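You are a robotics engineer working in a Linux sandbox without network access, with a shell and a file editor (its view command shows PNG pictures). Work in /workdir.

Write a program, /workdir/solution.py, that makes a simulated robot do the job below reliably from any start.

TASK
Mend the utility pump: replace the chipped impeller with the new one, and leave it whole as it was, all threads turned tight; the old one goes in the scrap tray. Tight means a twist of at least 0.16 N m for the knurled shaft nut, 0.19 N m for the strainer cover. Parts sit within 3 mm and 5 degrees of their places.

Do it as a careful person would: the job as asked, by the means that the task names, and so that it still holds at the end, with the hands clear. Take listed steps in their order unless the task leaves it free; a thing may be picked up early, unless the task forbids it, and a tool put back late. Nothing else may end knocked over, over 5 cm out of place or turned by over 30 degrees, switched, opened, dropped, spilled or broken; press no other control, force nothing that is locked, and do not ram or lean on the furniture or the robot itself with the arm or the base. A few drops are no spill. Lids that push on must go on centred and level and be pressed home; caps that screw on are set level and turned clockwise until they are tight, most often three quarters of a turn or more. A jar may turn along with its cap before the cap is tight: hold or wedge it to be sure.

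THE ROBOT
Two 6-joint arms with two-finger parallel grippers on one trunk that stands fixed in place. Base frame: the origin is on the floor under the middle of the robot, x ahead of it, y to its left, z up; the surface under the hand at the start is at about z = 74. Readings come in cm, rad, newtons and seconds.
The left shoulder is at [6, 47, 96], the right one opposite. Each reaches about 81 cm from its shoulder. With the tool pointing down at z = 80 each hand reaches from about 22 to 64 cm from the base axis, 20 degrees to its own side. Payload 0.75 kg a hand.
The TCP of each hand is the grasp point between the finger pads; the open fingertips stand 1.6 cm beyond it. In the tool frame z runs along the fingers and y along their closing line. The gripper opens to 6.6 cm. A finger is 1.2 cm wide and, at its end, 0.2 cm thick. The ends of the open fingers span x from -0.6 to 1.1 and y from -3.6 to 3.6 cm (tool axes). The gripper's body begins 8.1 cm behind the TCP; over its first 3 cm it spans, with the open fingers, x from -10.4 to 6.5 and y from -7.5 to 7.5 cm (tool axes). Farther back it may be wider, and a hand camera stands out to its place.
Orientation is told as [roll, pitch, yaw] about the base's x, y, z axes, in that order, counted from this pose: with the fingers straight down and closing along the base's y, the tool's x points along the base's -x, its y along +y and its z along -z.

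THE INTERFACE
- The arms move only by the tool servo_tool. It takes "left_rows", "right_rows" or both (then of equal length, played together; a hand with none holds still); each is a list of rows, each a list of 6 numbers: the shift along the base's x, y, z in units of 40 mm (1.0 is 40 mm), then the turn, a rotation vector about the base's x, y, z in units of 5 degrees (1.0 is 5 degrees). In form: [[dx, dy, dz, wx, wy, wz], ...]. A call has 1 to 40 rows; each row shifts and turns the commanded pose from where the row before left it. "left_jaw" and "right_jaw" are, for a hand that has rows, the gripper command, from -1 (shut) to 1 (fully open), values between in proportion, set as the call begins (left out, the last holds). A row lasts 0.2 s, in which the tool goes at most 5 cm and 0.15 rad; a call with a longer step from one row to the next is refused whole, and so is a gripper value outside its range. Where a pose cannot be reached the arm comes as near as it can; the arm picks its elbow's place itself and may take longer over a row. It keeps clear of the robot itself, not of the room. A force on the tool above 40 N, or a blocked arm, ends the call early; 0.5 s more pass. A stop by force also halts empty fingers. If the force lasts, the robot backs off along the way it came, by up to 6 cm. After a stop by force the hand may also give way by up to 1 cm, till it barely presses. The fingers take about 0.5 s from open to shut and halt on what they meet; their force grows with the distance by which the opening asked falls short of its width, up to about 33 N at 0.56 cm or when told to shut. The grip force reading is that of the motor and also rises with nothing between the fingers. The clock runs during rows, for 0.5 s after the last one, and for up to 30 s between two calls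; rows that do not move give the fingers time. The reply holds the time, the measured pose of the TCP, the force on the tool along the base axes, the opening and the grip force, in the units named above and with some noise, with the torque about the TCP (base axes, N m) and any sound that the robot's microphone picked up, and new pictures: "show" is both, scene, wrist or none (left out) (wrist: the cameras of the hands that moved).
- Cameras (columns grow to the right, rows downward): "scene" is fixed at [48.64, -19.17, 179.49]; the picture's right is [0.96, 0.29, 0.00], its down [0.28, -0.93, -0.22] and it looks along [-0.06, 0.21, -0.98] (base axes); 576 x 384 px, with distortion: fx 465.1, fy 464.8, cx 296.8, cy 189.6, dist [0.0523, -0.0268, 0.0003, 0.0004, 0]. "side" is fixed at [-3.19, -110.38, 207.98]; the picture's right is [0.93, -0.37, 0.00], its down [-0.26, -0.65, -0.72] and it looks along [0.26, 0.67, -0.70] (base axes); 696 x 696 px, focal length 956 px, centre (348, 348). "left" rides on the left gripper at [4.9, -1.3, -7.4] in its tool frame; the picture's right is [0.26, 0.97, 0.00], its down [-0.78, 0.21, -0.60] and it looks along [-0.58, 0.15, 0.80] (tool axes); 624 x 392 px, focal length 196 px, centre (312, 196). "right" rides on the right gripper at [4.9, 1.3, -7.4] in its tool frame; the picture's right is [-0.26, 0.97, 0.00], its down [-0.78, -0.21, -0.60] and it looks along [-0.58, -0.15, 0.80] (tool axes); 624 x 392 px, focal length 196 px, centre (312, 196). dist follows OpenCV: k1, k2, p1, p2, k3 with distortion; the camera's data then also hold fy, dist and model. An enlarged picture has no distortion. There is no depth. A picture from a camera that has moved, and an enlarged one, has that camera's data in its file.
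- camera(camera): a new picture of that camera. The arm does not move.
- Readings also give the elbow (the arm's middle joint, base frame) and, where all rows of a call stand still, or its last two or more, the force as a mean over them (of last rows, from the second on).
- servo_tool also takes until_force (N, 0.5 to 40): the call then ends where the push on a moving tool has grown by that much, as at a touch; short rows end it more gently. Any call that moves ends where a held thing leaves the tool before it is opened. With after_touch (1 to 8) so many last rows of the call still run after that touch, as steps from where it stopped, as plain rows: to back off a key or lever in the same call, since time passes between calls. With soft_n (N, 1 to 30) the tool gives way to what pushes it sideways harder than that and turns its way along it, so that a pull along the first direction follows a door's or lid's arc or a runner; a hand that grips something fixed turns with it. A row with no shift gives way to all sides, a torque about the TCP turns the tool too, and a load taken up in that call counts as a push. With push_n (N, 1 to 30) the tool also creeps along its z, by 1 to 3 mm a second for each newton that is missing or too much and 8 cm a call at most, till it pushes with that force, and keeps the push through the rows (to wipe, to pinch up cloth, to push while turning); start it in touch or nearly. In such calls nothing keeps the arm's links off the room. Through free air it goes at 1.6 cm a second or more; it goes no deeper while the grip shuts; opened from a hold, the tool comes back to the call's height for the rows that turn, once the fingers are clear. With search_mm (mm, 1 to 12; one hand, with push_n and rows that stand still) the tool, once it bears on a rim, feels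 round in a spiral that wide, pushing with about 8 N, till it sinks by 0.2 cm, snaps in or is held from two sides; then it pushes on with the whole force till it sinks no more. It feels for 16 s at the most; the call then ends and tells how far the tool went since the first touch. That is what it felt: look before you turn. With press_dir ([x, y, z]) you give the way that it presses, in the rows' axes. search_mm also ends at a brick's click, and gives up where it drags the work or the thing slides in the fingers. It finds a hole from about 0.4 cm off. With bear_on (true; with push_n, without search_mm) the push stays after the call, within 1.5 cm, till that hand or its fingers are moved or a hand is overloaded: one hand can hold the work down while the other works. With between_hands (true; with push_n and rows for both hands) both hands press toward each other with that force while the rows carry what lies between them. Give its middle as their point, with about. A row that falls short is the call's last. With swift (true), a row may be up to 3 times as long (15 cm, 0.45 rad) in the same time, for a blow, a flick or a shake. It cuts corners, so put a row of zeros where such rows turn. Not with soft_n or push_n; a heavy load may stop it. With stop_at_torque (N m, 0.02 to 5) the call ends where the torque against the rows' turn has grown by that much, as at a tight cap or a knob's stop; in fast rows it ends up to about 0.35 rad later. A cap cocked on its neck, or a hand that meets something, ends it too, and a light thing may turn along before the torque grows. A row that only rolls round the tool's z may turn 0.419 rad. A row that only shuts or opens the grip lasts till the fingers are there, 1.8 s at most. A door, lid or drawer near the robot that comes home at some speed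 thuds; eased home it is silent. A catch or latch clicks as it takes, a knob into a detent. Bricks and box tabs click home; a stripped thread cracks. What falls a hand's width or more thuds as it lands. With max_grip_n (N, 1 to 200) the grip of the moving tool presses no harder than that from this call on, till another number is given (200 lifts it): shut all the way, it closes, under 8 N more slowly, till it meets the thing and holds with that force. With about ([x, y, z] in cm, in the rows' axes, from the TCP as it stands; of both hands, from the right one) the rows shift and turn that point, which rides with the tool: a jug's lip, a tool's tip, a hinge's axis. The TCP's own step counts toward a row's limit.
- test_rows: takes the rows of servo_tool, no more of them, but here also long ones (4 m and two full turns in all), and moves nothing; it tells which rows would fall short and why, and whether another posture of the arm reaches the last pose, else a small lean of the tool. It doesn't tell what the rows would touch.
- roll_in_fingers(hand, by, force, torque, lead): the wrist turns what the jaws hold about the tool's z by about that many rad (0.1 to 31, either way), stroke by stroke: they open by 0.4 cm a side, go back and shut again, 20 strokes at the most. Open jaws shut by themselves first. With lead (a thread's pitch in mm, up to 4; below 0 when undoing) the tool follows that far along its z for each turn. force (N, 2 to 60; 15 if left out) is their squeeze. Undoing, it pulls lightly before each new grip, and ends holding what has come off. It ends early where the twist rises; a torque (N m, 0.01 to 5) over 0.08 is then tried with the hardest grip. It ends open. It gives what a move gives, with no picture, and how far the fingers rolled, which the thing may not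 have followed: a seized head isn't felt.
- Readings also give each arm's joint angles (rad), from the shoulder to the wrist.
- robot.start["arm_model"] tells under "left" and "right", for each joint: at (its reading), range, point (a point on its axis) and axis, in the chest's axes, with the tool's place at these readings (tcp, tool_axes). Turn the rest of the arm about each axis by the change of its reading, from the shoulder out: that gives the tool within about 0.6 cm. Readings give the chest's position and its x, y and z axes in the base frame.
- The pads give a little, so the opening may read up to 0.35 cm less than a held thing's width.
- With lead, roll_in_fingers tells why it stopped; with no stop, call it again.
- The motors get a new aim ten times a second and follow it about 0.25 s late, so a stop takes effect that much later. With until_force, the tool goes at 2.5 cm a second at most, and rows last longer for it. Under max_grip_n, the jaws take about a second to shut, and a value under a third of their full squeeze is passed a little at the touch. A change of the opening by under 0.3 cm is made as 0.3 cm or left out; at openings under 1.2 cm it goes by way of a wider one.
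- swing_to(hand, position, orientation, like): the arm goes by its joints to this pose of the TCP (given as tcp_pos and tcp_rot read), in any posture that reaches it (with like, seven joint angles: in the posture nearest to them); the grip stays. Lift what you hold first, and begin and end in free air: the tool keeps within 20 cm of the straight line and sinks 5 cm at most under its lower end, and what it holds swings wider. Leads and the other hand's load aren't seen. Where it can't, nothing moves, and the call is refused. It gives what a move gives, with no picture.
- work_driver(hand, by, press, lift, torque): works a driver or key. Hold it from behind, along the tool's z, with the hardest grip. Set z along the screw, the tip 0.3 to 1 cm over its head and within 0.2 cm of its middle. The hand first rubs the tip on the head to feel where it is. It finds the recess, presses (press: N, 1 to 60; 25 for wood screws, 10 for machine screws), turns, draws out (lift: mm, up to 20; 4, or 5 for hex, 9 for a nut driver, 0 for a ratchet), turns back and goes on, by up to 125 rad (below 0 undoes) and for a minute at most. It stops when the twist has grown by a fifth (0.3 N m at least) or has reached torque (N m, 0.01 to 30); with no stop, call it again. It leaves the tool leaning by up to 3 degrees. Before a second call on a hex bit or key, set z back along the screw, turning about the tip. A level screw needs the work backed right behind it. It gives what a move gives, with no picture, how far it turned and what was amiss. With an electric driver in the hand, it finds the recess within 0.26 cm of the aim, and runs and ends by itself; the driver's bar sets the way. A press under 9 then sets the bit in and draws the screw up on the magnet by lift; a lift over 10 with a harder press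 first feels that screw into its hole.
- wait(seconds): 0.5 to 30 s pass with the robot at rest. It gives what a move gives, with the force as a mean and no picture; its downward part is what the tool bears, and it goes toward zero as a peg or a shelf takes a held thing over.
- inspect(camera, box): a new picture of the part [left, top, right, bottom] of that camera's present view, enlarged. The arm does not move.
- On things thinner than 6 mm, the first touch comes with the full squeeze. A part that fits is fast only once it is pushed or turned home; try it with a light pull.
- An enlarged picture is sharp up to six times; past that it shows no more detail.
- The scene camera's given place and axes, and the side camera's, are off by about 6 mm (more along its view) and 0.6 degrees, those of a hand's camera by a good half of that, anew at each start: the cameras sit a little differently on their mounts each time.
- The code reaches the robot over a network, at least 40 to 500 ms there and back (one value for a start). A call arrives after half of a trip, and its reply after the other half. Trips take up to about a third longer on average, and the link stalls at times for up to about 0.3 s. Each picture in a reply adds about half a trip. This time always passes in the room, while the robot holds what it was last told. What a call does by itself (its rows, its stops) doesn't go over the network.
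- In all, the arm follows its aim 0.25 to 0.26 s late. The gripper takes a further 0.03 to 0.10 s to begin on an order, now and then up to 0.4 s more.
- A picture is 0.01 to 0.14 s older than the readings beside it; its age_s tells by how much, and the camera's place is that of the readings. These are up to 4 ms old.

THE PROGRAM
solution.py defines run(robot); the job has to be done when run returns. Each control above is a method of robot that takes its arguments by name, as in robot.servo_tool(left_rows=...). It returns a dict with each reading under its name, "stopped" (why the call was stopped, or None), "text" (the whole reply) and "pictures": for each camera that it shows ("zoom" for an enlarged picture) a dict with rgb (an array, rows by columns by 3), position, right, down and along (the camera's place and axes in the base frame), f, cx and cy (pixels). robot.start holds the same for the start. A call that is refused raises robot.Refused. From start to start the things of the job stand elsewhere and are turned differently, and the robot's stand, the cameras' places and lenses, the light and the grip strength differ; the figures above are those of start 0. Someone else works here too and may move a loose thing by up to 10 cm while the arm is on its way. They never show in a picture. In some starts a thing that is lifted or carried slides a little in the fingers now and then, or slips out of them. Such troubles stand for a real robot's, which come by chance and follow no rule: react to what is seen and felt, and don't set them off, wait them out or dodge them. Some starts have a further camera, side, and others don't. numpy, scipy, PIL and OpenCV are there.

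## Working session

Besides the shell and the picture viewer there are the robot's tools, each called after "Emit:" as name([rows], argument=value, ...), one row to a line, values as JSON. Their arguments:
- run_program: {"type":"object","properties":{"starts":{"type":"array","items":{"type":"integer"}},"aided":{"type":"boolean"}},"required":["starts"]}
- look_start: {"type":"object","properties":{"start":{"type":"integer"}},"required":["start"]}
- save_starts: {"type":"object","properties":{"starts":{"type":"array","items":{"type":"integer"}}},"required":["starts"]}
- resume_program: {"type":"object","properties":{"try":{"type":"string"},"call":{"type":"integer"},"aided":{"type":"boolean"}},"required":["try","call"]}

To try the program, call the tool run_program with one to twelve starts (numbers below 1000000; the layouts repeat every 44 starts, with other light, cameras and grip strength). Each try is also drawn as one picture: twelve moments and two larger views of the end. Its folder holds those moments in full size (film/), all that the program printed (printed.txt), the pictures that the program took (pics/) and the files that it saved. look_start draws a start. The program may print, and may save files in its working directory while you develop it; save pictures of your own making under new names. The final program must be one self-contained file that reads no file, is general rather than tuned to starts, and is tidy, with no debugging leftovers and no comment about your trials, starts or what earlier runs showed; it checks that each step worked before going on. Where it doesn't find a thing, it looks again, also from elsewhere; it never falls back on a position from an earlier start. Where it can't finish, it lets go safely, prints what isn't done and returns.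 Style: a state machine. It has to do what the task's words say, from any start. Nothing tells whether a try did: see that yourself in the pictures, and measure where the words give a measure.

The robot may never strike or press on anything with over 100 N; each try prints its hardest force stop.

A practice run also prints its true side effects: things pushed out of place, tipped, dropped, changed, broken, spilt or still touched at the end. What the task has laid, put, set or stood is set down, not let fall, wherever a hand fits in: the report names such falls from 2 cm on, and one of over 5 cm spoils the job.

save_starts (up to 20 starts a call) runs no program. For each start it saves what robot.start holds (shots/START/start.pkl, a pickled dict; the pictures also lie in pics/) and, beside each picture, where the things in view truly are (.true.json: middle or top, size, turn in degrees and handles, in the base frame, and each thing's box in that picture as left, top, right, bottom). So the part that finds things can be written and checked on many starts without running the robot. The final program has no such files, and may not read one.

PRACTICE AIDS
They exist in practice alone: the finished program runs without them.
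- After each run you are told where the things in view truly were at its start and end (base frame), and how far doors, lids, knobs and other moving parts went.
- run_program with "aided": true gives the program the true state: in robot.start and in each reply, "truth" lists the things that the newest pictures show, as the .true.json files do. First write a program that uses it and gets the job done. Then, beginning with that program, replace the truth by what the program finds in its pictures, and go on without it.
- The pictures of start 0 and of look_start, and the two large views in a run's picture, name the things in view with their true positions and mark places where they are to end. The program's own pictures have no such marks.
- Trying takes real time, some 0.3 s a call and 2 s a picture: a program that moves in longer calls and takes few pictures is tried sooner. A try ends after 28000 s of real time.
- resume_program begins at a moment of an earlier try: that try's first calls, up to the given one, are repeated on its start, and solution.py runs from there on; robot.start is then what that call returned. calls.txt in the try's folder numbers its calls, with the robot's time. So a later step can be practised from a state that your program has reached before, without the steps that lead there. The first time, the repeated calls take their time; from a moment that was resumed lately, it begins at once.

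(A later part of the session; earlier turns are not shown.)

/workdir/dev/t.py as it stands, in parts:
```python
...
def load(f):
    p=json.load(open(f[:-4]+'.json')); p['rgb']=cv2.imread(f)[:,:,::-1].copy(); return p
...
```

```bash
cd /workdir; ls runs | tail -30; grep -n "STATE" runs/032_start4/trace.txt | tail -5; tail -15 runs/032_start4/trace.txt | cut -c1-220; tail -20 runs/032_start4/printed.txt
```

```text
022_start0
023_start0
024_start0
025_start0
026_start0
027_start0
028_start0
029_start0
030_start1
030_start12
030_start13
030_start7
031_start11
031_start14
031_start16
031_start2
031_start5
031_start8
032_start10
032_start14
032_start15
032_start17
032_start18
032_start19
032_start3
032_start4
032_start5
032_start56
032_start6
032_start9
237:307 t439 STATE press new home real 422
247:314 t453 STATE fetch nut real 448
266:341 t481 STATE start nut real 466
287:366 t518 STATE tighten nut real 512
360:442 t709 STATE fetch cover real 753
442 t709 STATE fetch cover real 753
443 t710    go [1]  l [41.93 16.23 95.49] y102 [3.4 4.3] F[-10.   9.  -3.] Mz-0.1 w3.59 
444 t714    go [1]  l [40.78 35.22 95.33] y-19 [1.  0.3] F[ 9. -5.  1.] Mz0.09 w3.59 
445 t715    go [1]  l [40.7  35.26 90.67] y-19 [ 0.5 -0.8] F[ 1. -0.  4.] Mz-0.02 w3.59 
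446 t715     fit_board [10 39  0  0] d[ 0.1  -0.45  0.04] [-0.6  0.1  0.7] err[0.5 0.9 0.3]
448 t715     fit_thing strainer cover [38.22 35.35 75.46] y-6 t1.0 [139  21] sh0.91 | [39.6, 34.8, 78.5] [75.4, 81.5] y40.0 t0
449 t717    go [1]  l [38.47 35.43 86.9 ] y-19 [ 0.4 -0.9] F[2. 1. 4.] Mz-0.13 w5.77 
451 t719    level [2]  l [38.18 35.22 86.67] y-20 [-0.1  0.2] F[-2.  0.  2.] Mz0.08 w5.77 
452 t719     fit_thing strainer cover [38.26 35.45 75.42] y-6 t0.7 [126  26] sh0.94 | [39.6, 34.8, 78.5] [75.4, 81.5] y40.0 t0
452 t719    level [0]  l [38.18 35.22 86.67] y-20 [-0.1  0.2] F[-2.  0.  2.] Mz0.08 w5.77 
455 t724    settle [3] True l [38.31 35.39 83.67] y-20 [-0.2 -0.2] F[ 1. -1.  4.] Mz0.03 w5.77 
456 t724     fit_thing strainer cover [38.25 35.51 75.44] y-5 t0.5 [112  25] sh0.92 | [39.6, 34.8, 78.5] [75.4, 81.5] y40.0 t0
456 t724    level [0]  l [38.31 35.39 83.67] y-20 [-0.2 -0.2] F[ 1. -1.  4.] Mz0.03 w5.77 
459 t729    settle [3] True l [38.29 35.54 81.8 ] y-20 [-0.2 -0.2] F[ 0. -0.  4.] Mz-0.01 w5.77 
460 t730    grab [1] True l [38.28 35.54 81.78] y-20 [-0.3 -0.1] F[-0. -0.  5.] Mz-0.02 w4.19 | [39.6, 34.7, 78.5] [75.4, 81.6] y40.0 t0
[341 t481 r466] start nut
[366 t518 r512] tighten nut
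[442 t709 r753] fetch cover
~~~~^^^^^^^^^^^^^^^^^^^^^^^^^^^^^^^^^^^^^^
  File "solution.py", line 1627, in g
    r=f(*a,**k); note('   ',name,extra(a,r)); return r
  File "solution.py", line 473, in fit_thing
    fit = max(fit, fit_near(view, thing, Pose(fit.pose.p, guess.R), doubt / 2, depth, tilt), key=lambda fit: fit.count)
                   ~~~~~~~~^^^^^^^^^^^^^^^^^^^^^^^^^^^^^^^^^^^^^^^^^^^^^^^^^^^^^^^^^^^^^^^^
  File "solution.py", line 483, in fit_near
    starts = best_poses(view, thing.shape, guess, shifts.reshape(-1, 3), [guess.R[:, 2] * yaw for yaw in yaws],
                        max(1.5, 0.7 * step * scale), middle, keep=4)
  File "solution.py", line 241, in best_poses
    step = edges.contrast(view.sample(edges.channel, inner, gap / 2) - view.sample(edges.channel, outer, gap / 2))
                          ~~~~~~~~~~~^^^^^^^^^^^^^^^^^^^^^^^^^^^^^^^
  File "solution.py", line 151, in sample
    values = cv2.remap(channel, at, None, cv2.INTER_LINEAR, borderMode=cv2.BORDER_REPLICATE)
cv2.error: OpenCV(4.12.0) /io/opencv/modules/imgproc/src/imgwarp.cpp:1713: error: (-215:Assertion failed) dst.cols < SHRT_MAX && dst.rows < SHRT_MAX && src.cols < SHRT_MAX && src.rows < SHRT_MAX in function 'remap'
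```

```bash
cd /workdir; cat runs/032_start6/trace.txt | cut -c1-230 | sed -n '25,140p'
```

```text
31 t35     fit_pump [43.74  9.45 87.23] y-1 t0.0 [38 15] sh0.90 [0.01 0.01 0.03]
32 t35     fit_thing strainer cover [43.68  9.45 87.16] y-1 t0.3 [117  28] sh0.95 | [43.5, 10.0, 90.3] [87.2, 93.4] y-90.0 t0
32 t35     fit_pump [43.74  9.45 87.23] y-1 t0.0 [38 14] sh0.90 [0.01 0.01 0.04]
32 t35    level [0]  l [43.57 10.2  95.38] y-202 [0.3 0.2] F[ 12. -10.   0.] Mz-0.08 w5.81 
37 t44    settle [5] True l [43.65  9.54 93.46] y-201 [-0.6 -0.7] F[ 3. -2.  4.] Mz-0.13 w5.81 
38 t45    grab [1] True l [43.64  9.53 93.45] y-201 [-0.4 -0.8] F[-5.  6.  0.] Mz0.11 w4.1 | [43.5, 10.0, 90.3] [87.2, 93.4] y-90.0 t0
39 t51    roll [1]  l [43.65  9.54 93.72] y112 [-0.8 -1.9] F[-8. 10. -5.] Mz-0.18 w4.08 | [43.5, 10.0, 90.6] [87.6, 93.7] y-139.0 t0
40 t53    let_go [1]  l [43.32  9.66 95.1 ] y113 [-0.  -0.9] F[-4.  5. -4.] Mz-0.03 w5.78 
41 t57    roll [1]  l [43.47  9.52 95.82] y-201 [-0.5 -0.6] F[-0. -0.  1.] Mz0.11 w5.78 
42 t57     fit_thing strainer cover [43.7   9.49 87.51] y-5 t0.3 [117  28] sh0.95 | [43.5, 10.0, 90.6] [87.6, 93.7] y-139.0 t0
42 t57     fit_pump [43.76  9.48 87.23] y-0 t0.0 [36 13] sh0.89 [0.01 0.01 0.04]
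42 t57    level [0]  l [43.47  9.52 95.82] y-201 [-0.5 -0.6] F[-0. -0.  1.] Mz0.11 w5.78 
47 t64    settle [5] True l [43.64  9.58 93.76] y-202 [-0.6 -0.8] F[-6.  4.  1.] Mz0.07 w5.78 
48 t66    grab [1] True l [43.64  9.55 93.74] y-202 [-0.7 -0.9] F[ 2. -4.  6.] Mz0.1 w4.16 | [43.5, 10.0, 90.6] [87.6, 93.7] y-139.0 t0
49 t71    roll [1]  l [43.68  9.78 94.  ] y112 [-1.  -1.7] F[-9. 10. -3.] Mz-0.09 w4.21 | [43.5, 10.1, 91.0] [87.7, 94.3] y175.0 t2
50 t74    comes_away [1] True l [43.65  9.79 96.09] y112 [-0.5 -1.1] F[-9.  8. -4.] Mz0.02 w4.21 | [43.5, 10.2, 93.1] [89.8, 96.4] y175.0 t2
51 t76   STOP stopped in row 5 (left hand): the held thing left the tool; the commanded pose is now the measured one
52 t77 STATE park cover real 70
53 t83    go [1]  l [44.32  8.74 95.81] y-74 [1.5 1.4] F[-11.  12.   7.] Mz0.09 w0.0 
54 t83     fit_board [11  0 18  0] d[ 0.11 -0.03 -0.  ] [-0.1 -0.1  0.2] err[0.7 0.9 0.3]
57 t83     fit_thing strainer cover [44.47  8.17 88.11] y4 t0.9 [45  4] sh0.60 | [44.2, 8.8, 90.9] [86.9, 94.9] y169.0 t9
58 t87    go [1]  l [44.38  8.79 98.22] y-74 [1.5 1.3] F[-12.  11.  -4.] Mz0.1 w5.78 
59 t89    go [1]  l [44.7  8.1 98.4] y-45 [1.6 2.6] F[ 2. -1.  2.] Mz-0.05 w5.78 
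60 t90    level [1]  l [44.81  8.19 98.18] y-45 [0.2 0.3] F[-3.  5. -3.] Mz-0.07 w5.78 
61 t90     fit_thing strainer cover [44.74  7.49 89.59] y8 t6.9 [108  19] sh0.90 | [43.2, 8.9, 90.9] [87.1, 94.6] y172.0 t9
61 t90    level [0]  l [44.81  8.19 98.18] y-45 [0.2 0.3] F[-3.  5. -3.] Mz-0.07 w5.78 
65 t96    settle [4] True l [44.77  7.36 97.04] y-45 [0.4 0.6] F[ 9. -8.  2.] Mz-0.12 w5.78 
66 t96     fit_thing strainer cover [44.04  8.26 88.59] y2 t7.5 [18 10] sh0.17 | [43.2, 8.9, 90.9] [87.1, 94.6] y172.0 t9
66 t96 STATE park cover real 90
67 t99    go [1]  l [44.7   6.9  98.92] y-45 [-3.1 -1.8] F[ 16. -16.   5.] Mz0.07 w5.78 
68 t100    go [1]  l [ 44.66   6.95 100.52] y-45 [-3.4 -2.2] F[-4.  5. -4.] Mz0.08 w5.78 
69 t102    go [1]  l [ 45.79   6.55 103.21] y-46 [-7.7 -6.4] F[ 6. -6. -2.] Mz0.05 w5.78 
70 t102     fit_board [32  0  7 32] d[ 0.26  0.19 -0.19] [ 0.3 -0.3  0.9] err[0.6 0.5 0.2]
72 t102     fit_thing strainer cover [56.86  8.26 74.63] y6 t0.8 [18  6] sh0.15 | [43.2, 8.9, 90.9] [87.1, 94.6] y172.0 t9
74 t102     fit_thing strainer cover [43.3   8.17 87.77] y-9 t2.2 [65  6] sh0.51 | [43.2, 8.9, 90.9] [87.1, 94.6] y172.0 t9
75 t109    go [1]  l [ 30.31  46.74 105.37] y0 [-0.7  2.2] F[ 6. -2.  1.] Mz0.11 w5.78 
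76 t110    go [1]  l [ 30.17  46.84 104.7 ] y0 [-0.8  2.6] F[ 7. -1.  4.] Mz0.07 w5.78 
78 t110     fit_thing strainer cover [46.83 12.41 75.61] y6 t1.4 [46  7] sh0.31 | [43.2, 8.9, 90.9] [87.1, 94.6] y172.0 t9
79 t110     fit_thing strainer cover [41.77 12.98 75.81] y-6 t0.6 [18 14] sh0.18 | [43.2, 8.9, 90.9] [87.1, 94.6] y172.0 t9
81 t110     fit_thing strainer cover [46.89 12.47 75.52] y6 t2.2 [57  0] sh0.33 | [43.2, 8.9, 90.9] [87.1, 94.6] y172.0 t9
82 t110     fit_thing strainer cover [63.63 -3.4  74.02] y8 t0.8 [17 11] sh0.16 | [43.2, 8.9, 90.9] [87.1, 94.6] y172.0 t9
83 t110     fit_thing strainer cover [71.74 14.92 74.15] y-7 t0.3 [17 11] sh0.17 | [43.2, 8.9, 90.9] [87.1, 94.6] y172.0 t9
85 t110     fit_thing strainer cover [64.23 -2.74 74.18] y-1 t0.6 [24 14] sh0.22 | [43.2, 8.9, 90.9] [87.1, 94.6] y172.0 t9
87 t110     fit_thing strainer cover [39.62 21.05 76.  ] y-3 t1.5 [23  3] sh0.17 | [43.2, 8.9, 90.9] [87.1, 94.6] y172.0 t9
88 t110     fit_thing strainer cover [40.21 11.73 75.42] y6 t0.3 [10  9] sh0.13 | [43.2, 8.9, 90.9] [87.1, 94.6] y172.0 t9
89 t110     fit_thing strainer cover [47.74 12.67 74.98] y5 t0.7 [15 11] sh0.17 | [43.2, 8.9, 90.9] [87.1, 94.6] y172.0 t9
91 t110     fit_thing strainer cover [39.59 21.16 75.89] y-3 t1.4 [21  3] sh0.16 | [43.2, 8.9, 90.9] [87.1, 94.6] y172.0 t9
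92 t110     fit_thing strainer cover [40.31 11.47 75.72] y-9 t0.4 [12 10] sh0.14 | [43.2, 8.9, 90.9] [87.1, 94.6] y172.0 t9
93 t110     fit_thing strainer cover [47.33 12.42 74.6 ] y-1 t1.0 [16 10] sh0.17 | [43.2, 8.9, 90.9] [87.1, 94.6] y172.0 t9
95 t110     fit_thing strainer cover [39.62 21.03 76.02] y-3 t1.2 [19  2] sh0.14 | [43.2, 8.9, 90.9] [87.1, 94.6] y172.0 t9
96 t110     fit_thing strainer cover [40.61  9.49 73.94] y-4 t0.3 [12  8] sh0.13 | [43.2, 8.9, 90.9] [87.1, 94.6] y172.0 t9
97 t110     fit_thing strainer cover [ -1.61 -37.05  74.22] y2 t0.4 [ 8 11] sh0.12 | [43.2, 8.9, 90.9] [87.1, 94.6] y172.0 t9
98 t124    go [1]  l [42.72  9.   99.83] y-46 [1.4 2.5] F[-13.  14.  -5.] Mz0.09 w5.78 
100 t124     fit_thing strainer cover [47.5   8.54 75.93] y-0 t0.5 [10  6] sh0.09 | [43.2, 8.9, 90.9] [87.1, 94.6] y172.0 t9
101 t124     fit_thing strainer cover [61.91 -2.66 76.3 ] y7 t1.1 [17  6] sh0.16 | [43.2, 8.9, 90.9] [87.1, 94.6] y172.0 t9
102 t130    go [1]  l [ 30.25  46.92 104.46] y0 [-0.7  2.1] F[ 7. -2.  3.] Mz0.05 w5.78 
103 t133    go [1]  r [ 43.09 -10.06  97.74] y45 [0.4 0.9] F[-8. -9. -3.] Mz-0.13 w6.59 
105 t138    go [1]  r [ 30.26 -46.71 104.34] y0 [ 0.8 -0.4] F[7. 1. 2.] Mz-0.13 w6.59 
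106 t140    go [1]  l [42.71 29.49 98.37] y-26 [0.4 2.8] F[-8.  4. -2.] Mz0.08 w5.78 
108 t140     fit_thing strainer cover [36.3   4.16 76.38] y-6 t0.4 [ 8 17] sh0.18 | [43.2, 8.9, 90.9] [87.1, 94.6] y172.0 t9
109 t144    go [1]  l [ 30.3   46.8  104.53] y-0 [-0.7  2.3] F[ 7. -0.  2.] Mz0.04 w5.78 
110 t146    go [1]  r [ 42.78 -30.49  98.2 ] y24 [0.7 0.5] F[-8. -4. -2.] Mz-0.14 w6.59 
112 t149    go [1]  r [ 30.28 -46.99 104.64] y-0 [ 1.  -0.3] F[6. 2. 3.] Mz-0.15 w6.59 
113 t151    go [1]  l [42.66 49.53 98.38] y3 [-0.9  2.7] F[-9.  0. -1.] Mz-0.08 w5.78 
114 t151 STATE park cover real 135
115 t152    go [1]  l [ 42.39  49.47 100.87] y3 [-1.6  5.3] F[-9. -1. -4.] Mz0.13 w5.78 
116 t156    go [1]  l [ 45.86   7.19 104.22] y-45 [-8.6 -7.1] F[-12.  12.  -6.] Mz0.04 w5.78 
117 t156     fit_board [32  0  5 36] d[-0.03  0.04  0.02] [ 0. -0.  0.] err[0.6 0.5 0.2]
119 t156     fit_thing strainer cover [58.91  7.98 73.08] y-2 t1.0 [19  5] sh0.15 | [43.2, 8.9, 90.9] [87.1, 94.6] y172.0 t9
121 t156     fit_thing strainer cover [43.4   8.09 87.53] y6 t1.8 [64  4] sh0.49 | [43.2, 8.9, 90.9] [87.1, 94.6] y172.0 t9
122 t163    go [1]  l [ 30.04  46.78 104.62] y0 [-0.8  2.5] F[ 6. -1.  3.] Mz0.11 w5.78 
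124 t163     fit_thing strainer cover [46.85 12.45 75.57] y6 t2.0 [52  0] sh0.30 | [43.2, 8.9, 90.9] [87.1, 94.6] y172.0 t9
126 t163     fit_thing strainer cover [46.89 12.49 75.49] y6 t2.3 [56  0] sh0.32 | [43.2, 8.9, 90.9] [87.1, 94.6] y172.0 t9
127 t163     fit_thing strainer cover [63.35 -3.24 74.74] y1 t0.5 [24  7] sh0.18 | [43.2, 8.9, 90.9] [87.1, 94.6] y172.0 t9
128 t163     fit_thing strainer cover [72.18 15.48 74.19] y7 t0.4 [18 10] sh0.17 | [43.2, 8.9, 90.9] [87.1, 94.6] y172.0 t9
130 t163     fit_thing strainer cover [63.54 -3.43 74.09] y-8 t0.5 [19 12] sh0.18 | [43.2, 8.9, 90.9] [87.1, 94.6] y172.0 t9
132 t163     fit_thing strainer cover [40.98  9.8  73.92] y-5 t1.2 [12 11] sh0.15 | [43.2, 8.9, 90.9] [87.1, 94.6] y172.0 t9
133 t163     fit_thing strainer cover [39.62 21.02 76.02] y-3 t1.0 [19  3] sh0.15 | [43.2, 8.9, 90.9] [87.1, 94.6] y172.0 t9
134 t163     fit_thing strainer cover [47.24 12.76 74.3 ] y-1 t0.3 [16  7] sh0.15 | [43.2, 8.9, 90.9] [87.1, 94.6] y172.0 t9
136 t163     fit_thing strainer cover [39.42 20.74 76.11] y-0 t1.0 [20  2] sh0.15 | [43.2, 8.9, 90.9] [87.1, 94.6] y172.0 t9
137 t163     fit_thing strainer cover [39.31 11.68 75.6 ] y4 t0.6 [12  8] sh0.13 | [43.2, 8.9, 90.9] [87.1, 94.6] y172.0 t9
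138 t163     fit_thing strainer cover [47.65 12.62 75.09] y-8 t0.4 [14 11] sh0.16 | [43.2, 8.9, 90.9] [87.1, 94.6] y172.0 t9
140 t163     fit_thing strainer cover [39.66 20.8  76.2 ] y-3 t0.5 [18  2] sh0.13 | [43.2, 8.9, 90.9] [87.1, 94.6] y172.0 t9
141 t163     fit_thing strainer cover [39.18 11.78 75.46] y4 t0.6 [ 8 10] sh0.12 | [43.2, 8.9, 90.9] [87.1, 94.6] y172.0 t9
142 t163     fit_thing strainer cover [ -1.67 -37.23  73.99] y2 t0.2 [8 7] sh0.10 | [43.2, 8.9, 90.9] [87.1, 94.6] y172.0 t9
143 t177    go [1]  l [42.6   9.2  99.62] y-46 [1.5 2.5] F[-12.  13.  -5.] Mz0.09 w5.78 
145 t177     fit_thing strainer cover [48.9   7.69 74.56] y-1 t1.2 [13  6] sh0.11 | [43.2, 8.9, 90.9] [87.1, 94.6] y172.0 t9
146 t177     fit_thing strainer cover [37.68  7.3  75.76] y-6 t0.6 [9 9] sh0.10 | [43.2, 8.9, 90.9] [87.1, 94.6] y172.0 t9
147 t177     fit_thing strainer cover [61.58 -2.55 76.56] y5 t1.4 [11  9] sh0.14 | [43.2, 8.9, 90.9] [87.1, 94.6] y172.0 t9
148 t184    go [1]  l [ 30.2   46.84 104.67] y0 [-0.7  2.3] F[ 6. -2.  2.] Mz0.06 w5.78 
149 t188    go [1]  r [43.08 -9.87 97.79] y45 [0.3 0.9] F[-11. -11.  -4.] Mz-0.12 w6.59 
151 t192    go [1]  r [ 30.19 -46.93 104.5 ] y-0 [ 0.7 -0.6] F[4. 1. 2.] Mz-0.11 w6.59 
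152 t194    go [1]  l [42.52 29.61 98.35] y-26 [0.3 2.8] F[-9.  5. -2.] Mz0.1 w5.78 
154 t194     fit_thing strainer cover [36.62  3.16 75.42] y-5 t0.5 [9 9] sh0.15 | [43.2, 8.9, 90.9] [87.1, 94.6] y172.0 t9
155 t198    go [1]  l [ 30.07  46.67 104.64] y0 [-0.7  2.2] F[ 7. -1.  3.] Mz-0.03 w5.78 
156 t200    go [1]  r [ 42.79 -30.58  98.09] y24 [0.8 0.6] F[-8. -5. -1.] Mz-0.1 w6.59 
158 t200     fit_thing strainer cover [ 65.24 -17.53  72.88] y4 t0.7 [12 13] sh0.17 | [43.2, 8.9, 90.9] [87.1, 94.6] y172.0 t9
159 t204    go [1]  r [ 30.2  -46.75 104.43] y-0 [ 0.7 -0.3] F[4. 2. 2.] Mz-0.09 w6.59 
160 t206    go [1]  l [42.75 49.55 98.39] y3 [-1.   2.9] F[-9. -1. -2.] Mz-0.12 w5.78 
161 t206 STATE park cover real 181
162 t207    go [1]  l [ 42.5   49.33 100.95] y4 [-1.8  5.4] F[-8. -2. -4.] Mz0.08 w5.78 
163 t211    go [1]  l [ 45.93   6.93 104.62] y-45 [-8.7 -7.7] F[-4.  4.  0.] Mz0.08 w5.78 
164 t211     fit_board [31  0  4 38] d[ 0.07 -0.03 -0.03] [-0.  -0.1  0.1] err[0.6 0.5 0.2]
166 t211     fit_thing strainer cover [59.8   7.55 71.82] y-1 t0.9 [14  9] sh0.14 | [43.2, 8.9, 90.9] [87.1, 94.6] y172.0 t9
168 t211     fit_thing strainer cover [43.41  8.11 87.58] y6 t1.8 [60  8] sh0.51 | [43.2, 8.9, 90.9] [87.1, 94.6] y172.0 t9
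169 t218    go [1]  l [ 30.1   46.74 104.91] y-0 [-0.9  2.4] F[ 6. -2.  1.] Mz0.07 w5.78 
171 t218     fit_thing strainer cover [46.86 12.46 75.54] y6 t2.1 [55  0] sh0.32 | [43.2, 8.9, 90.9] [87.1, 94.6] y172.0 t9
172 t218     fit_thing strainer cover [41.81 13.   75.67] y-6 t0.3 [19 17] sh0.21 | [43.2, 8.9, 90.9] [87.1, 94.6] y172.0 t9
174 t218     fit_thing strainer cover [46.89 12.49 75.49] y6 t2.2 [56  0] sh0.32 | [43.2, 8.9, 90.9] [87.1, 94.6] y172.0 t9
175 t218     fit_thing strainer cover [63.36 -3.26 74.49] y-9 t0.5 [20 12] sh0.18 | [43.2, 8.9, 90.9] [87.1, 94.6] y172.0 t9
176 t218     fit_thing strainer cover [72.08 15.41 74.38] y7 t0.4 [20  9] sh0.18 | [43.2, 8.9, 90.9] [87.1, 94.6] y172.0 t9
178 t218     fit_thing strainer cover [64.13 -2.78 74.25] y-1 t1.6 [22 15] sh0.22 | [43.2, 8.9, 90.9] [87.1, 94.6] y172.0 t9
180 t218     fit_thing strainer cover [39.66 20.83 76.19] y-3 t0.9 [21  1] sh0.15 | [43.2, 8.9, 90.9] [87.1, 94.6] y172.0 t9
181 t218     fit_thing strainer cover [41.2  10.03 73.66] y-4 t0.8 [11 12] sh0.15 | [43.2, 8.9, 90.9] [87.1, 94.6] y172.0 t9
182 t218     fit_thing strainer cover [47.15 12.52 74.35] y-0 t0.9 [16 10] sh0.17 | [43.2, 8.9, 90.9] [87.1, 94.6] y172.0 t9
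184 t218     fit_thing strainer cover [39.62 21.05 75.99] y-3 t1.3 [21  2] sh0.15 | [43.2, 8.9, 90.9] [87.1, 94.6] y172.0 t9
```

```bash
cd /workdir; cat dev/lg.py; python3 dev/lg.py 032_start6 48 58 cover; sed -n 48,54p runs/032_start6/calls.txt | cut -c1-300; head -20 runs/032_start6/printed.txt; python3 - <<'E'
import pickle
L=pickle.load(open('/workdir/runs/032_start6/log.pkl','rb'))
for e in L[49:53]: print(e['n'], e['name'], {k:(len(v) if isinstance(v,list) and k.endswith('rows') else v) for k,v in e['k'].items()}); print(e['r']['text'][:900]); print()
E
```

```text
# lg.py run a b : the calls' readings
import sys,pickle,numpy as np,glob
np.set_printoptions(precision=2,suppress=True,linewidth=220)
d=sorted(glob.glob(f'/workdir/runs/{sys.argv[1]}*'))[0]; L=pickle.load(open(d+'/log.pkl','rb')); a,b=int(sys.argv[2]),int(sys.argv[3]); key=sys.argv[4] if len(sys.argv)>4 else None
for e in L:
    if a<=e['n']<=b:
        k=e['k']; r=e['r']; h='right' if 'right_rows' in k or k.get('camera')=='right' else 'left'
        rows=np.array(k.get(h+'_rows',[[0]*6])); s=rows.sum(0)*[4,4,4,5,5,5]
        tr=[f"{t.get('centre')} t{t.get('tilt')} y{t.get('yaw')}" for t in r.get('truth',[]) if key and key in t['name']]
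        print(e['n'],e['name'][:5],h[0],len(rows),s,{x:y for x,y in k.items() if 'rows' not in x} or '','->',np.array(r[h+'_tcp_pos']),np.array(r[h+'_ft_force']).round(0),'Mz',r[h+'_moment'][2],'w',r[h+'_gripper_width'],*tr,(e['stopped'] or '')[:60])
48 servo l 3 [0. 0. 0. 0. 0. 0.] {'left_jaw': -1.0} -> [43.78 10.36 93.59] [ 2. -4.  6.] Mz 0.1 w 4.16 [43.5, 10.0, 90.6] t0 y-139.0 
49 servo l 23 [  0.     0.     0.35 -13.5   -8.87 313.57]  -> [43.82 10.59 93.85] [-9. 10. -3.] Mz -0.09 w 4.21 [43.5, 10.1, 91.0] t2 y175.0 
50 servo l 10 [0. 0. 0. 0. 0. 0.] {'push_n': 3, 'press_dir': [0, 0, 1]} -> [43.79 10.6  95.94] [-9.  8. -4.] Mz 0.02 w 4.21 [43.5, 10.2, 93.1] t2 y175.0 
51 servo l 8 [ 0.    0.    3.29  0.   -0.    0.  ]  -> [43.81 10.59 97.7 ] [-0.  1.  1.] Mz -0.05 w 0.0 [43.9, 8.7, 90.9] t9 y171.0 stopped in row 5 (left hand): the held thing left the tool; 
52 servo l 5 [-0.01  0.    1.53 -0.    0.   -0.  ]  -> [43.78 10.62 99.2 ] [-9.  8. -5.] Mz 0.03 w 0.0 [43.9, 8.7, 90.9] t9 y171.0 
53 servo l 27 [   0.74   -0.94   -4.85    5.19   14.18 -186.26]  -> [44.46  9.55 95.66] [-11.  12.   7.] Mz 0.09 w 0.0 [44.1, 8.8, 90.9] t9 y169.0 
54 camer l 1 [0 0 0 0 0 0] {'camera': 'left'} -> [44.46  9.55 95.66] [-11.  12.   7.] Mz 0.09 w 0.0 [44.1, 8.8, 90.9] t9 y169.0 
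55 inspe l 1 [0 0 0 0 0 0] {'camera': 'left', 'box': [141, 0, 551, 258]} -> [44.46  9.55 95.66] [-11.  12.   7.] Mz 0.09 w 0.0 [44.2, 8.8, 90.9] t9 y169.0 
56 inspe l 1 [0 0 0 0 0 0] {'camera': 'left', 'box': [141, 0, 545, 254]} -> [44.46  9.55 95.66] [-11.  12.   7.] Mz 0.09 w 0.0 [44.2, 8.8, 90.9] t9 y169.0 
57 inspe l 1 [0 0 0 0 0 0] {'camera': 'left', 'box': [134, 19, 488, 242]} -> [44.46  9.55 95.66] [-11.  12.   7.] Mz 0.09 w 0.0 [44.2, 8.8, 90.9] t9 y169.0 
58 servo l 3 [-0.06 -0.13  3.8  -1.   -0.96  0.51] {'left_jaw': 0.7575757575757576} -> [44.52  9.6  98.07] [-12.  11.  -4.] Mz 0.1 w 5.78 [43.2, 8.9, 90.9] t9 y172.0 
48 65.5 s servo_tool
49 70.8 s servo_tool
50 73.5 s servo_tool
51 75.5 s servo_tool
52 77.2 s servo_tool
53 83.4 s servo_tool
54 83.6 s camera
[0 t0 r0] survey
[25 t20 r24] unscrew cover
unscrew cover: the strainer cover has left the fingers.
[52 t77 r70] park cover
park cover: the strainer cover isn't where it was.
[66 t96 r90] park cover
park cover: the strainer cover is nowhere to be seen.
[114 t151 r135] park cover
park cover: the strainer cover is nowhere to be seen.
[161 t206 r181] park cover
park cover: the strainer cover is nowhere to be seen.
[208 t260 r229] park cover
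park cover: the strainer cover is nowhere to be seen.
[256 t316 r279] park cover
park cover: the strainer cover is nowhere to be seen.
Not done: park cover, unscrew nut, park nut, pull old, pass old on, fetch old, scrap old, fetch new, slip new on, press new home, fetch nut, start nut, tighten nut, fetch cover, start cover, tighten cover.
50 servo_tool {'left_rows': 10, 'push_n': 3, 'press_dir': [0, 0, 1]}
t: 73.5
left_tcp_pos: [43.79, 10.6, 95.94]
left_tcp_rot: [-0.053, -0.051, 1.89]
left_ft_force: [-9.3, 7.9, -4.5]
left_mean force: [-9.16, 9.21, -3.31]
left_moment: [-0.09, -0.05, 0.02]
left_gripper_width: 4.21
left_grip_force: 32.6
left_joint angles: [0.792, 0.649, 0.0, 0.935, -0.07, 1.578, 2.683]
left_elbow: [22.1, 30.69, 116.31]
right_tcp_pos: [30.0, -46.63, 104.44]
right_tcp_rot: [0.003, -0.004, 0.014]
right_ft_force: [1.2, 0.3, -0.4]
right_mean force: [1.5, 0.69, -0.11]
right_moment: [-0.04, 0.01, -0.08]
right_gripper_width: 6.59
right_grip_force: 0.1
right_joint angles: [0.012, -0.394, 0.0, 2.018, 0.003, 1.515, -0.002]
right_elbow: [0.02, -47.1, 126.01]
left joints allow a turn about the tool's z of: [5.585, -0.349]
chest position: [-0.01, -0.01, 96.01]
chest axes: [[1.0, 0.0, 0.0], [0.0, 1.0, 0.0], [0.0, 0.0, 1.0]]

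51 servo_tool {'left_rows': 8}
t: 75.5
left_tcp_pos: [43.81, 10.59, 97.7]
left_tcp_rot: [-0.054, -0.051, 1.894]
left_ft_force: [-0.5, 0.9, 0.8]
left_moment: [0.06, 0.15, -0.05]
left_gripper_width: 0.0
left_grip_force: 25.8
left_joint angles: [0.794, 0.651, 0.0, 0.874, -0.07, 1.637, 2.681]
left_elbow: [22.09, 30.7, 116.19]
right_tcp_pos: [30.0, -46.63, 104.44]
right_tcp_rot: [0.003, -0.004, 0.014]
right_ft_force: [1.0, 0.5, -0.4]
right_moment: [0.0, 0.02, -0.08]
right_gripper_width: 6.59
right_grip_force: 0.1
right_joint angles: [0.012, -0.394, 0.0, 2.018, 0.003, 1.515, -0.003]
right_elbow: [0.02, -47.1, 126.01]
left joints allow a turn about the tool's z of: [5.585, -0.349]
chest position: [-0.01, -0.01, 96.01]
chest axes: [[1.0, 0.0, 0.0], [0.0, 1.0, 0.0], [0.0, 0.0, 1.0]]
stopped in row 5 (left hand): the held thing left the tool; the commanded pose is now the measured one

52 servo_tool {'left_rows': 5}
t: 77.2
left_tcp_pos: [43.78, 10.62, 99.2]
left_tcp_rot: [-0.054, -0.05, 1.897]
left_ft_force: [-9.4, 8.5, -4.6]
left_moment: [-0.13, -0.06, 0.03]
left_gripper_width: 0.0
left_grip_force: 25.7
left_joint angles: [0.794, 0.654, 0.0, 0.817, -0.072, 1.689, 2.681]
left_elbow: [22.08, 30.6, 116.2]
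right_tcp_pos: [30.0, -46.64, 104.43]
right_tcp_rot: [0.003, -0.004, 0.014]
right_ft_force: [1.3, 0.2, 0.1]
right_moment: [-0.01, 0.04, -0.12]
right_gripper_width: 6.59
right_grip_force: 0.0
right_joint angles: [0.012, -0.394, 0.0, 2.018, 0.003, 1.515, -0.003]
right_elbow: [0.02, -47.1, 126.01]
left joints allow a turn about the tool's z of: [5.585, -0.349]
chest position: [-0.01, -0.01, 96.01]
chest axes: [[1.0, 0.0, 0.0], [0.0, 1.0, 0.0], [0.0, 0.0, 1.0]]

53 servo_tool {'left_rows': 27}
t: 83.4
left_tcp_pos: [44.46, 9.55, 95.66]
left_tcp_rot: [0.014, 0.101, -1.356]
left_ft_force: [-11.1, 12.3, 6.9]
left_moment: [-0.04, 0.08, 0.09]
left_gripper_width: 0.0
left_grip_force: 25.7
left_joint angles: [0.798, 0.78, 0.0, 0.71, -0.066, 1.73, -0.569]
left_elbow: [23.72, 28.91, 113.1]
right_tcp_pos: [29.99, -46.64, 104.44]
right_tcp_rot: [0.003, -0.004, 0.014]
right_ft_force: [0.8, -0.4, -0.3]
right_moment: [-0.02, 0.0, -0.07]
right_gripper_width: 6.59
right_grip_force: 0.0
right_joint angles: [0.012, -0.394, 0.0, 2.018, 0.003, 1.515, -0.003]
right_elbow: [0.02, -47.1, 126.01]
left joints allow a turn about the tool's z of: [2.443, -3.491]
chest position: [-0.03, -0.01, 96.01]
chest axes: [[1.0, 0.0, 0.0002], [0.0, 1.0, 0.0], [-0.0002, 0.0, 1.0]]
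```

```bash
cd /workdir; ls runs/032_start6 runs/032_start6/film; python3 dev/show.py 032_start6 57 61 66 74
```

```text
runs/032_start6:
calls.txt
film
film.png
log.pkl
pics
printed.txt
snap.pkl
solution.py
start.pkl
trace.txt

runs/032_start6/film:
00_0s.png
01_20s.png
02_44s.png
03_71s.png
04_95s.png
05_119s.png
06_146s.png
07_177s.png
08_221s.png
09_274s.png
10_328s.png
11_371s.png
```

View /workdir/m.png

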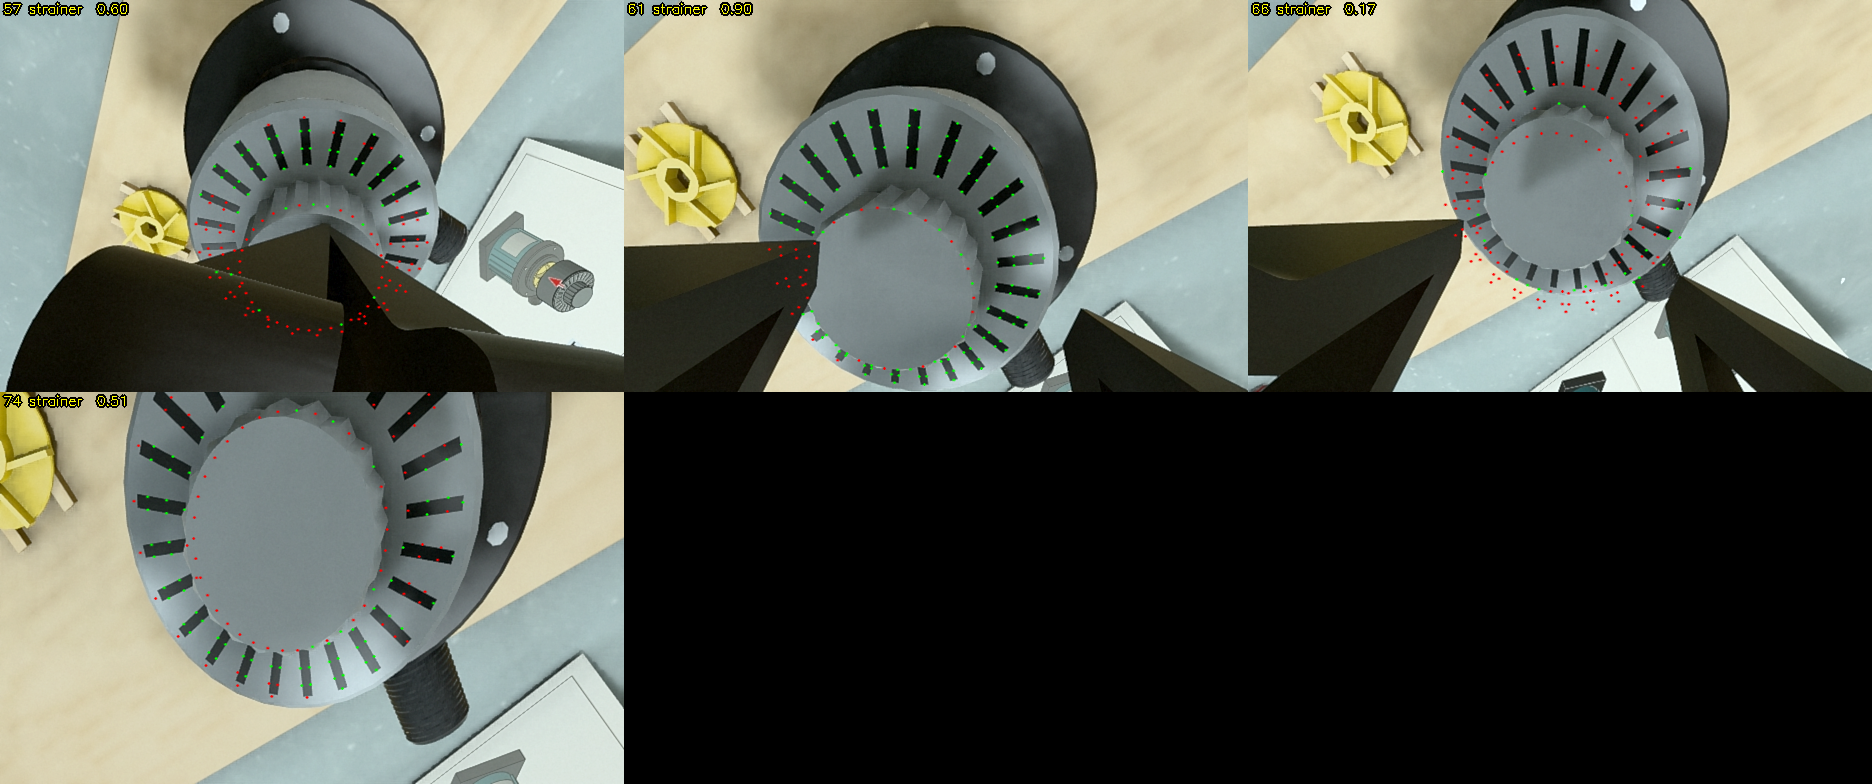

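View /workdir/runs/032_start6/film.png

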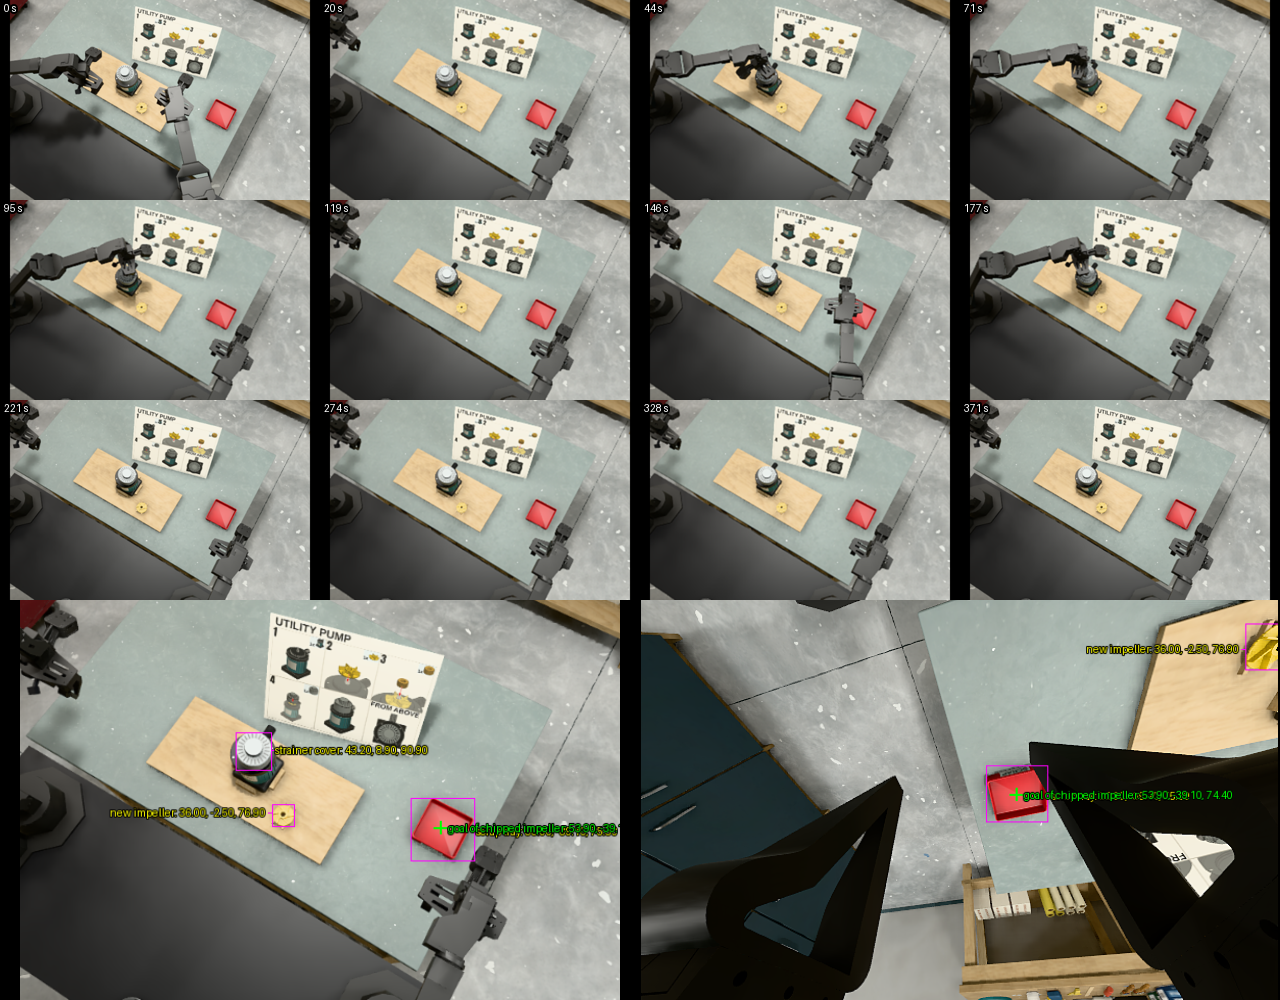

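```bash
cd /workdir; cat dev/show.py; cat dev/t.py | head -60; ls runs/032_start6/pics | head -50 | tr '\n' ' '; python3 dev/lg.py 032_start6 58 67 cover
```

```text
# show.py run n1 n2 ... : the pictures of these calls with their fits
exec(open('/workdir/dev/t.py').read())
d=sorted(glob.glob(f'/workdir/runs/{sys.argv[1]}*'))[0].split('/')[-1]
def calls(run):
    dd=f'/workdir/runs/{run}/'; L=pickle.load(open(dd+'log.pkl','rb'))
    fs=[f for f in sorted(glob.glob(dd+'pics/*.png'),key=lambda f:int(f.split('/')[-1].split('_')[0])) if '/000_' not in f]; E=[e for e in L if e['pics']]
    return {e['n']:(e,f) for e,f in zip(E,fs[len(fs)-len(E):])}
C=calls(d); SH={t.name:t.shape for t in (COVER,NUT,OLD,NEW,TRAY)}; SH['pump']=pump_shape
if __name__=='__main__':
    ims=[];lab=[]
    for n in sys.argv[2:]:
        e,f=C[int(n.rstrip('z'))]; v=View(load(f),Pose(*e['vpose']) if 'vpose' in e else None)
        k=1.0
        if n.endswith('z'): k=2.5
        im=draw(v,[(SH[x[0]],Pose(x[1],x[2])) for x in e.get('fits',[])],k,0.8)
        if k>1:
            x=e['fits'][0]; c=(v.pixels(x[1]+UP*0.7)*k).astype(int); c=np.clip(c,[312,196],[im.shape[1]-312,im.shape[0]-196]); im=im[c[1]-196:c[1]+196,c[0]-312:c[0]+312]
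        ims.append(im); lab.append(n+' '+' '.join('%s %.2f'%(x[0][:9],x[3]) for x in e.get('fits',[])))
    mont(ims,min(3,len(ims)),W=624,labels=lab)
import sys,glob,pickle,json,time
for _f in sorted(glob.glob('/workdir/src/*.py')): exec(compile(open(_f).read(),_f,'exec'))
np.set_printoptions(precision=3, suppress=True, linewidth=220)
def load(f):
    p=json.load(open(f[:-4]+'.json')); p['rgb']=cv2.imread(f)[:,:,::-1].copy(); return p
def start(i): return pickle.load(open(f'/workdir/shots/{i}/start.pkl','rb'))
def truth(i):
    T={}
    for f in glob.glob(f'/workdir/shots/{i}/pics/*.true.json'):
        for t in json.load(open(f))['things']: T[t['name']]=t
    return T
def readpose(r,h): return Pose(r[h+'_tcp_pos'],Rotation.from_euler('xyz',r[h+'_tcp_rot']).as_matrix()@DOWN)
def draw(view,items,k=1.0,gamma=1.0,nrm=0,grain=1.0):
    im=cv2.resize(((view.rgb[:,:,::-1]/255)**gamma*255).astype(np.uint8),None,fx=k,fy=k,interpolation=cv2.INTER_CUBIC)
    for shape,pose in items:
        for e in shape(pose.inv()(view.pose.p)):
            u,n=project_edges(view,pose(e.points),e.tangents@pose.R.T); f,at,_=match_edges(view,e,pose,2,grain); f&=abs(((at-u)*n).sum(1))<grain
            for a,b,ok in zip(u,n,f):
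                if abs(a).max()<5000:
                    c=(0,255,0) if ok else (0,0,255)
                    cv2.circle(im,tuple(np.round((a*k-.5)*16).astype(int)),12,c,-1,cv2.LINE_AA,4)
                    if nrm: cv2.line(im,tuple((a*k).astype(int)),tuple((a*k+b*nrm).astype(int)),c,1)
    return im
def mont(ims,nc,out='/workdir/m.png',W=None,labels=None):
    if W: ims=[cv2.resize(i,None,fx=W/i.shape[1],fy=W/i.shape[1],interpolation=cv2.INTER_AREA) for i in ims]
    H=max(i.shape[0] for i in ims);W=max(i.shape[1] for i in ims);o=[]
    for k,i in enumerate(ims):
        z=np.zeros((H,W,3),np.uint8); z[:i.shape[0],:i.shape[1]]=i; o.append(z)
        if labels: cv2.putText(z,str(labels[k]),(3,13),0,0.45,(0,0,0),3);cv2.putText(z,str(labels[k]),(3,13),0,0.45,(0,255,255),1)
    while len(o)%nc: o.append(o[0]*0)
    cv2.imwrite(out,np.vstack([np.hstack(o[k:k+nc]) for k in range(0,len(o),nc)]))
def views(run):
    d=f'/workdir/runs/{run}/'; L=pickle.load(open(d+'log.pkl','rb'))
    fs=[f for f in sorted(glob.glob(d+'pics/*.png')) if '/000_' not in f]; E=[e for e in L if e['pics']]
    out={}
    for e,f in zip(E,fs[len(fs)-len(E):]):
        v=View(load(f),Pose(*e['vpose']) if 'vpose' in e else None); v.e=e; v.picture=load(f); out[f.split('/')[-1][:3]]=v
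    return out
def ortho(v,c,half,step=0.02,gamma=0.7):
    s=np.arange(-half,half+step/2,step); g=np.stack(np.broadcast_arrays(s[None,:],-s[:,None],0.0),-1)+c
    u=(v.pixels(g)-0.5).astype(np.float32)
    im=cv2.remap(((v.rgb[:,:,::-1]/255)**gamma*255).astype(np.uint8),u[...,0],u[...,1],cv2.INTER_CUBIC)
    n=len(s)//2
    for k in range(-int(half),int(half)+1):
        for l in range(-int(half),int(half)+1): cv2.drawMarker(im,(n+int(round(k/step)),n+int(round(l/step))),(255,255,0),cv2.MARKER_CROSS,5)
    return im
000_left.json 000_left.png 000_right.json 000_right.png 000_scene.json 000_scene.png 000_side.json 000_side.png 004_scene.json 004_scene.png 006_zoom.json 006_zoom.png 007_left.json 007_left.png 011_zoom.json 011_zoom.png 012_right.json 012_right.png 015_zoom.json 015_zoom.png 016_zoom.json 016_zoom.png 017_zoom.json 017_zoom.png 018_zoom.json 018_zoom.png 019_zoom.json 019_zoom.png 020_zoom.json 020_zoom.png 021_scene.json 021_scene.png 022_zoom.json 022_zoom.png 023_zoom.json 023_zoom.png 024_zoom.json 024_zoom.png 025_zoom.json 025_zoom.png 026_zoom.json 026_zoom.png 027_side.json 027_side.png 028_zoom.json 028_zoom.png 032_left.json 032_left.png 035_zoom.json 035_zoom.png 58 servo l 3 [-0.06 -0.13  3.8  -1.   -0.96  0.51] {'left_jaw': 0.7575757575757576} -> [44.52  9.6  98.07] [-12.  11.  -4.] Mz 0.1 w 5.78 [43.2, 8.9, 90.9] t9 y172.0 
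59 servo l 6 [ 0.16 -0.63 -0.    0.32 -0.96 28.76] {'left_jaw': 0.7575757575757576} -> [44.84  8.91 98.25] [ 2. -1.  2.] Mz -0.05 w 5.78 [43.2, 8.9, 90.9] t9 y172.0 
60 servo l 2 [ 0.    0.    0.   -1.32 -2.06 -0.18]  -> [44.95  9.   98.03] [-3.  5. -3.] Mz -0.07 w 5.78 [43.2, 8.9, 90.9] t9 y172.0 
61 inspe l 1 [0 0 0 0 0 0] {'camera': 'left', 'box': [167, 20, 452, 199]} -> [44.95  9.   98.03] [-3.  5. -3.] Mz -0.07 w 5.78 [43.2, 8.9, 90.9] t9 y172.0 
62 servo l 3 [-0.05 -0.61  0.    0.   -0.    0.  ]  -> [44.73  8.5  98.3 ] [-12.  15.  -5.] Mz -0.08 w 5.78 [43.2, 8.9, 90.9] t9 y172.0 
63 servo l 2 [ 0.13 -0.21  0.    0.   -0.    0.  ]  -> [44.87  8.26 98.27] [-12.  14.  -3.] Mz -0.1 w 5.78 [43.2, 8.9, 90.9] t9 y172.0 
64 servo l 3 [ 0.02 -0.02 -0.65  0.   -0.   -0.  ]  -> [45.    8.08 97.88] [ 1. -1.  4.] Mz -0.11 w 5.78 [43.2, 8.9, 90.9] t9 y172.0 
65 servo l 3 [-0.09  0.13 -0.38  0.   -0.    0.  ]  -> [44.91  8.17 96.89] [ 9. -8.  2.] Mz -0.12 w 5.78 [43.2, 8.9, 90.9] t9 y172.0 
66 inspe l 1 [0 0 0 0 0 0] {'camera': 'left', 'box': [138, 9, 481, 225]} -> [44.91  8.17 96.89] [ 9. -8.  2.] Mz -0.12 w 5.78 [43.2, 8.9, 90.9] t9 y172.0 
67 servo l 2 [ 0.28 -0.02  2.76 -4.26 -2.56  0.03]  -> [44.84  7.71 98.77] [ 16. -16.   5.] Mz 0.07 w 5.78 [43.2, 8.9, 90.9] t9 y172.0 
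```

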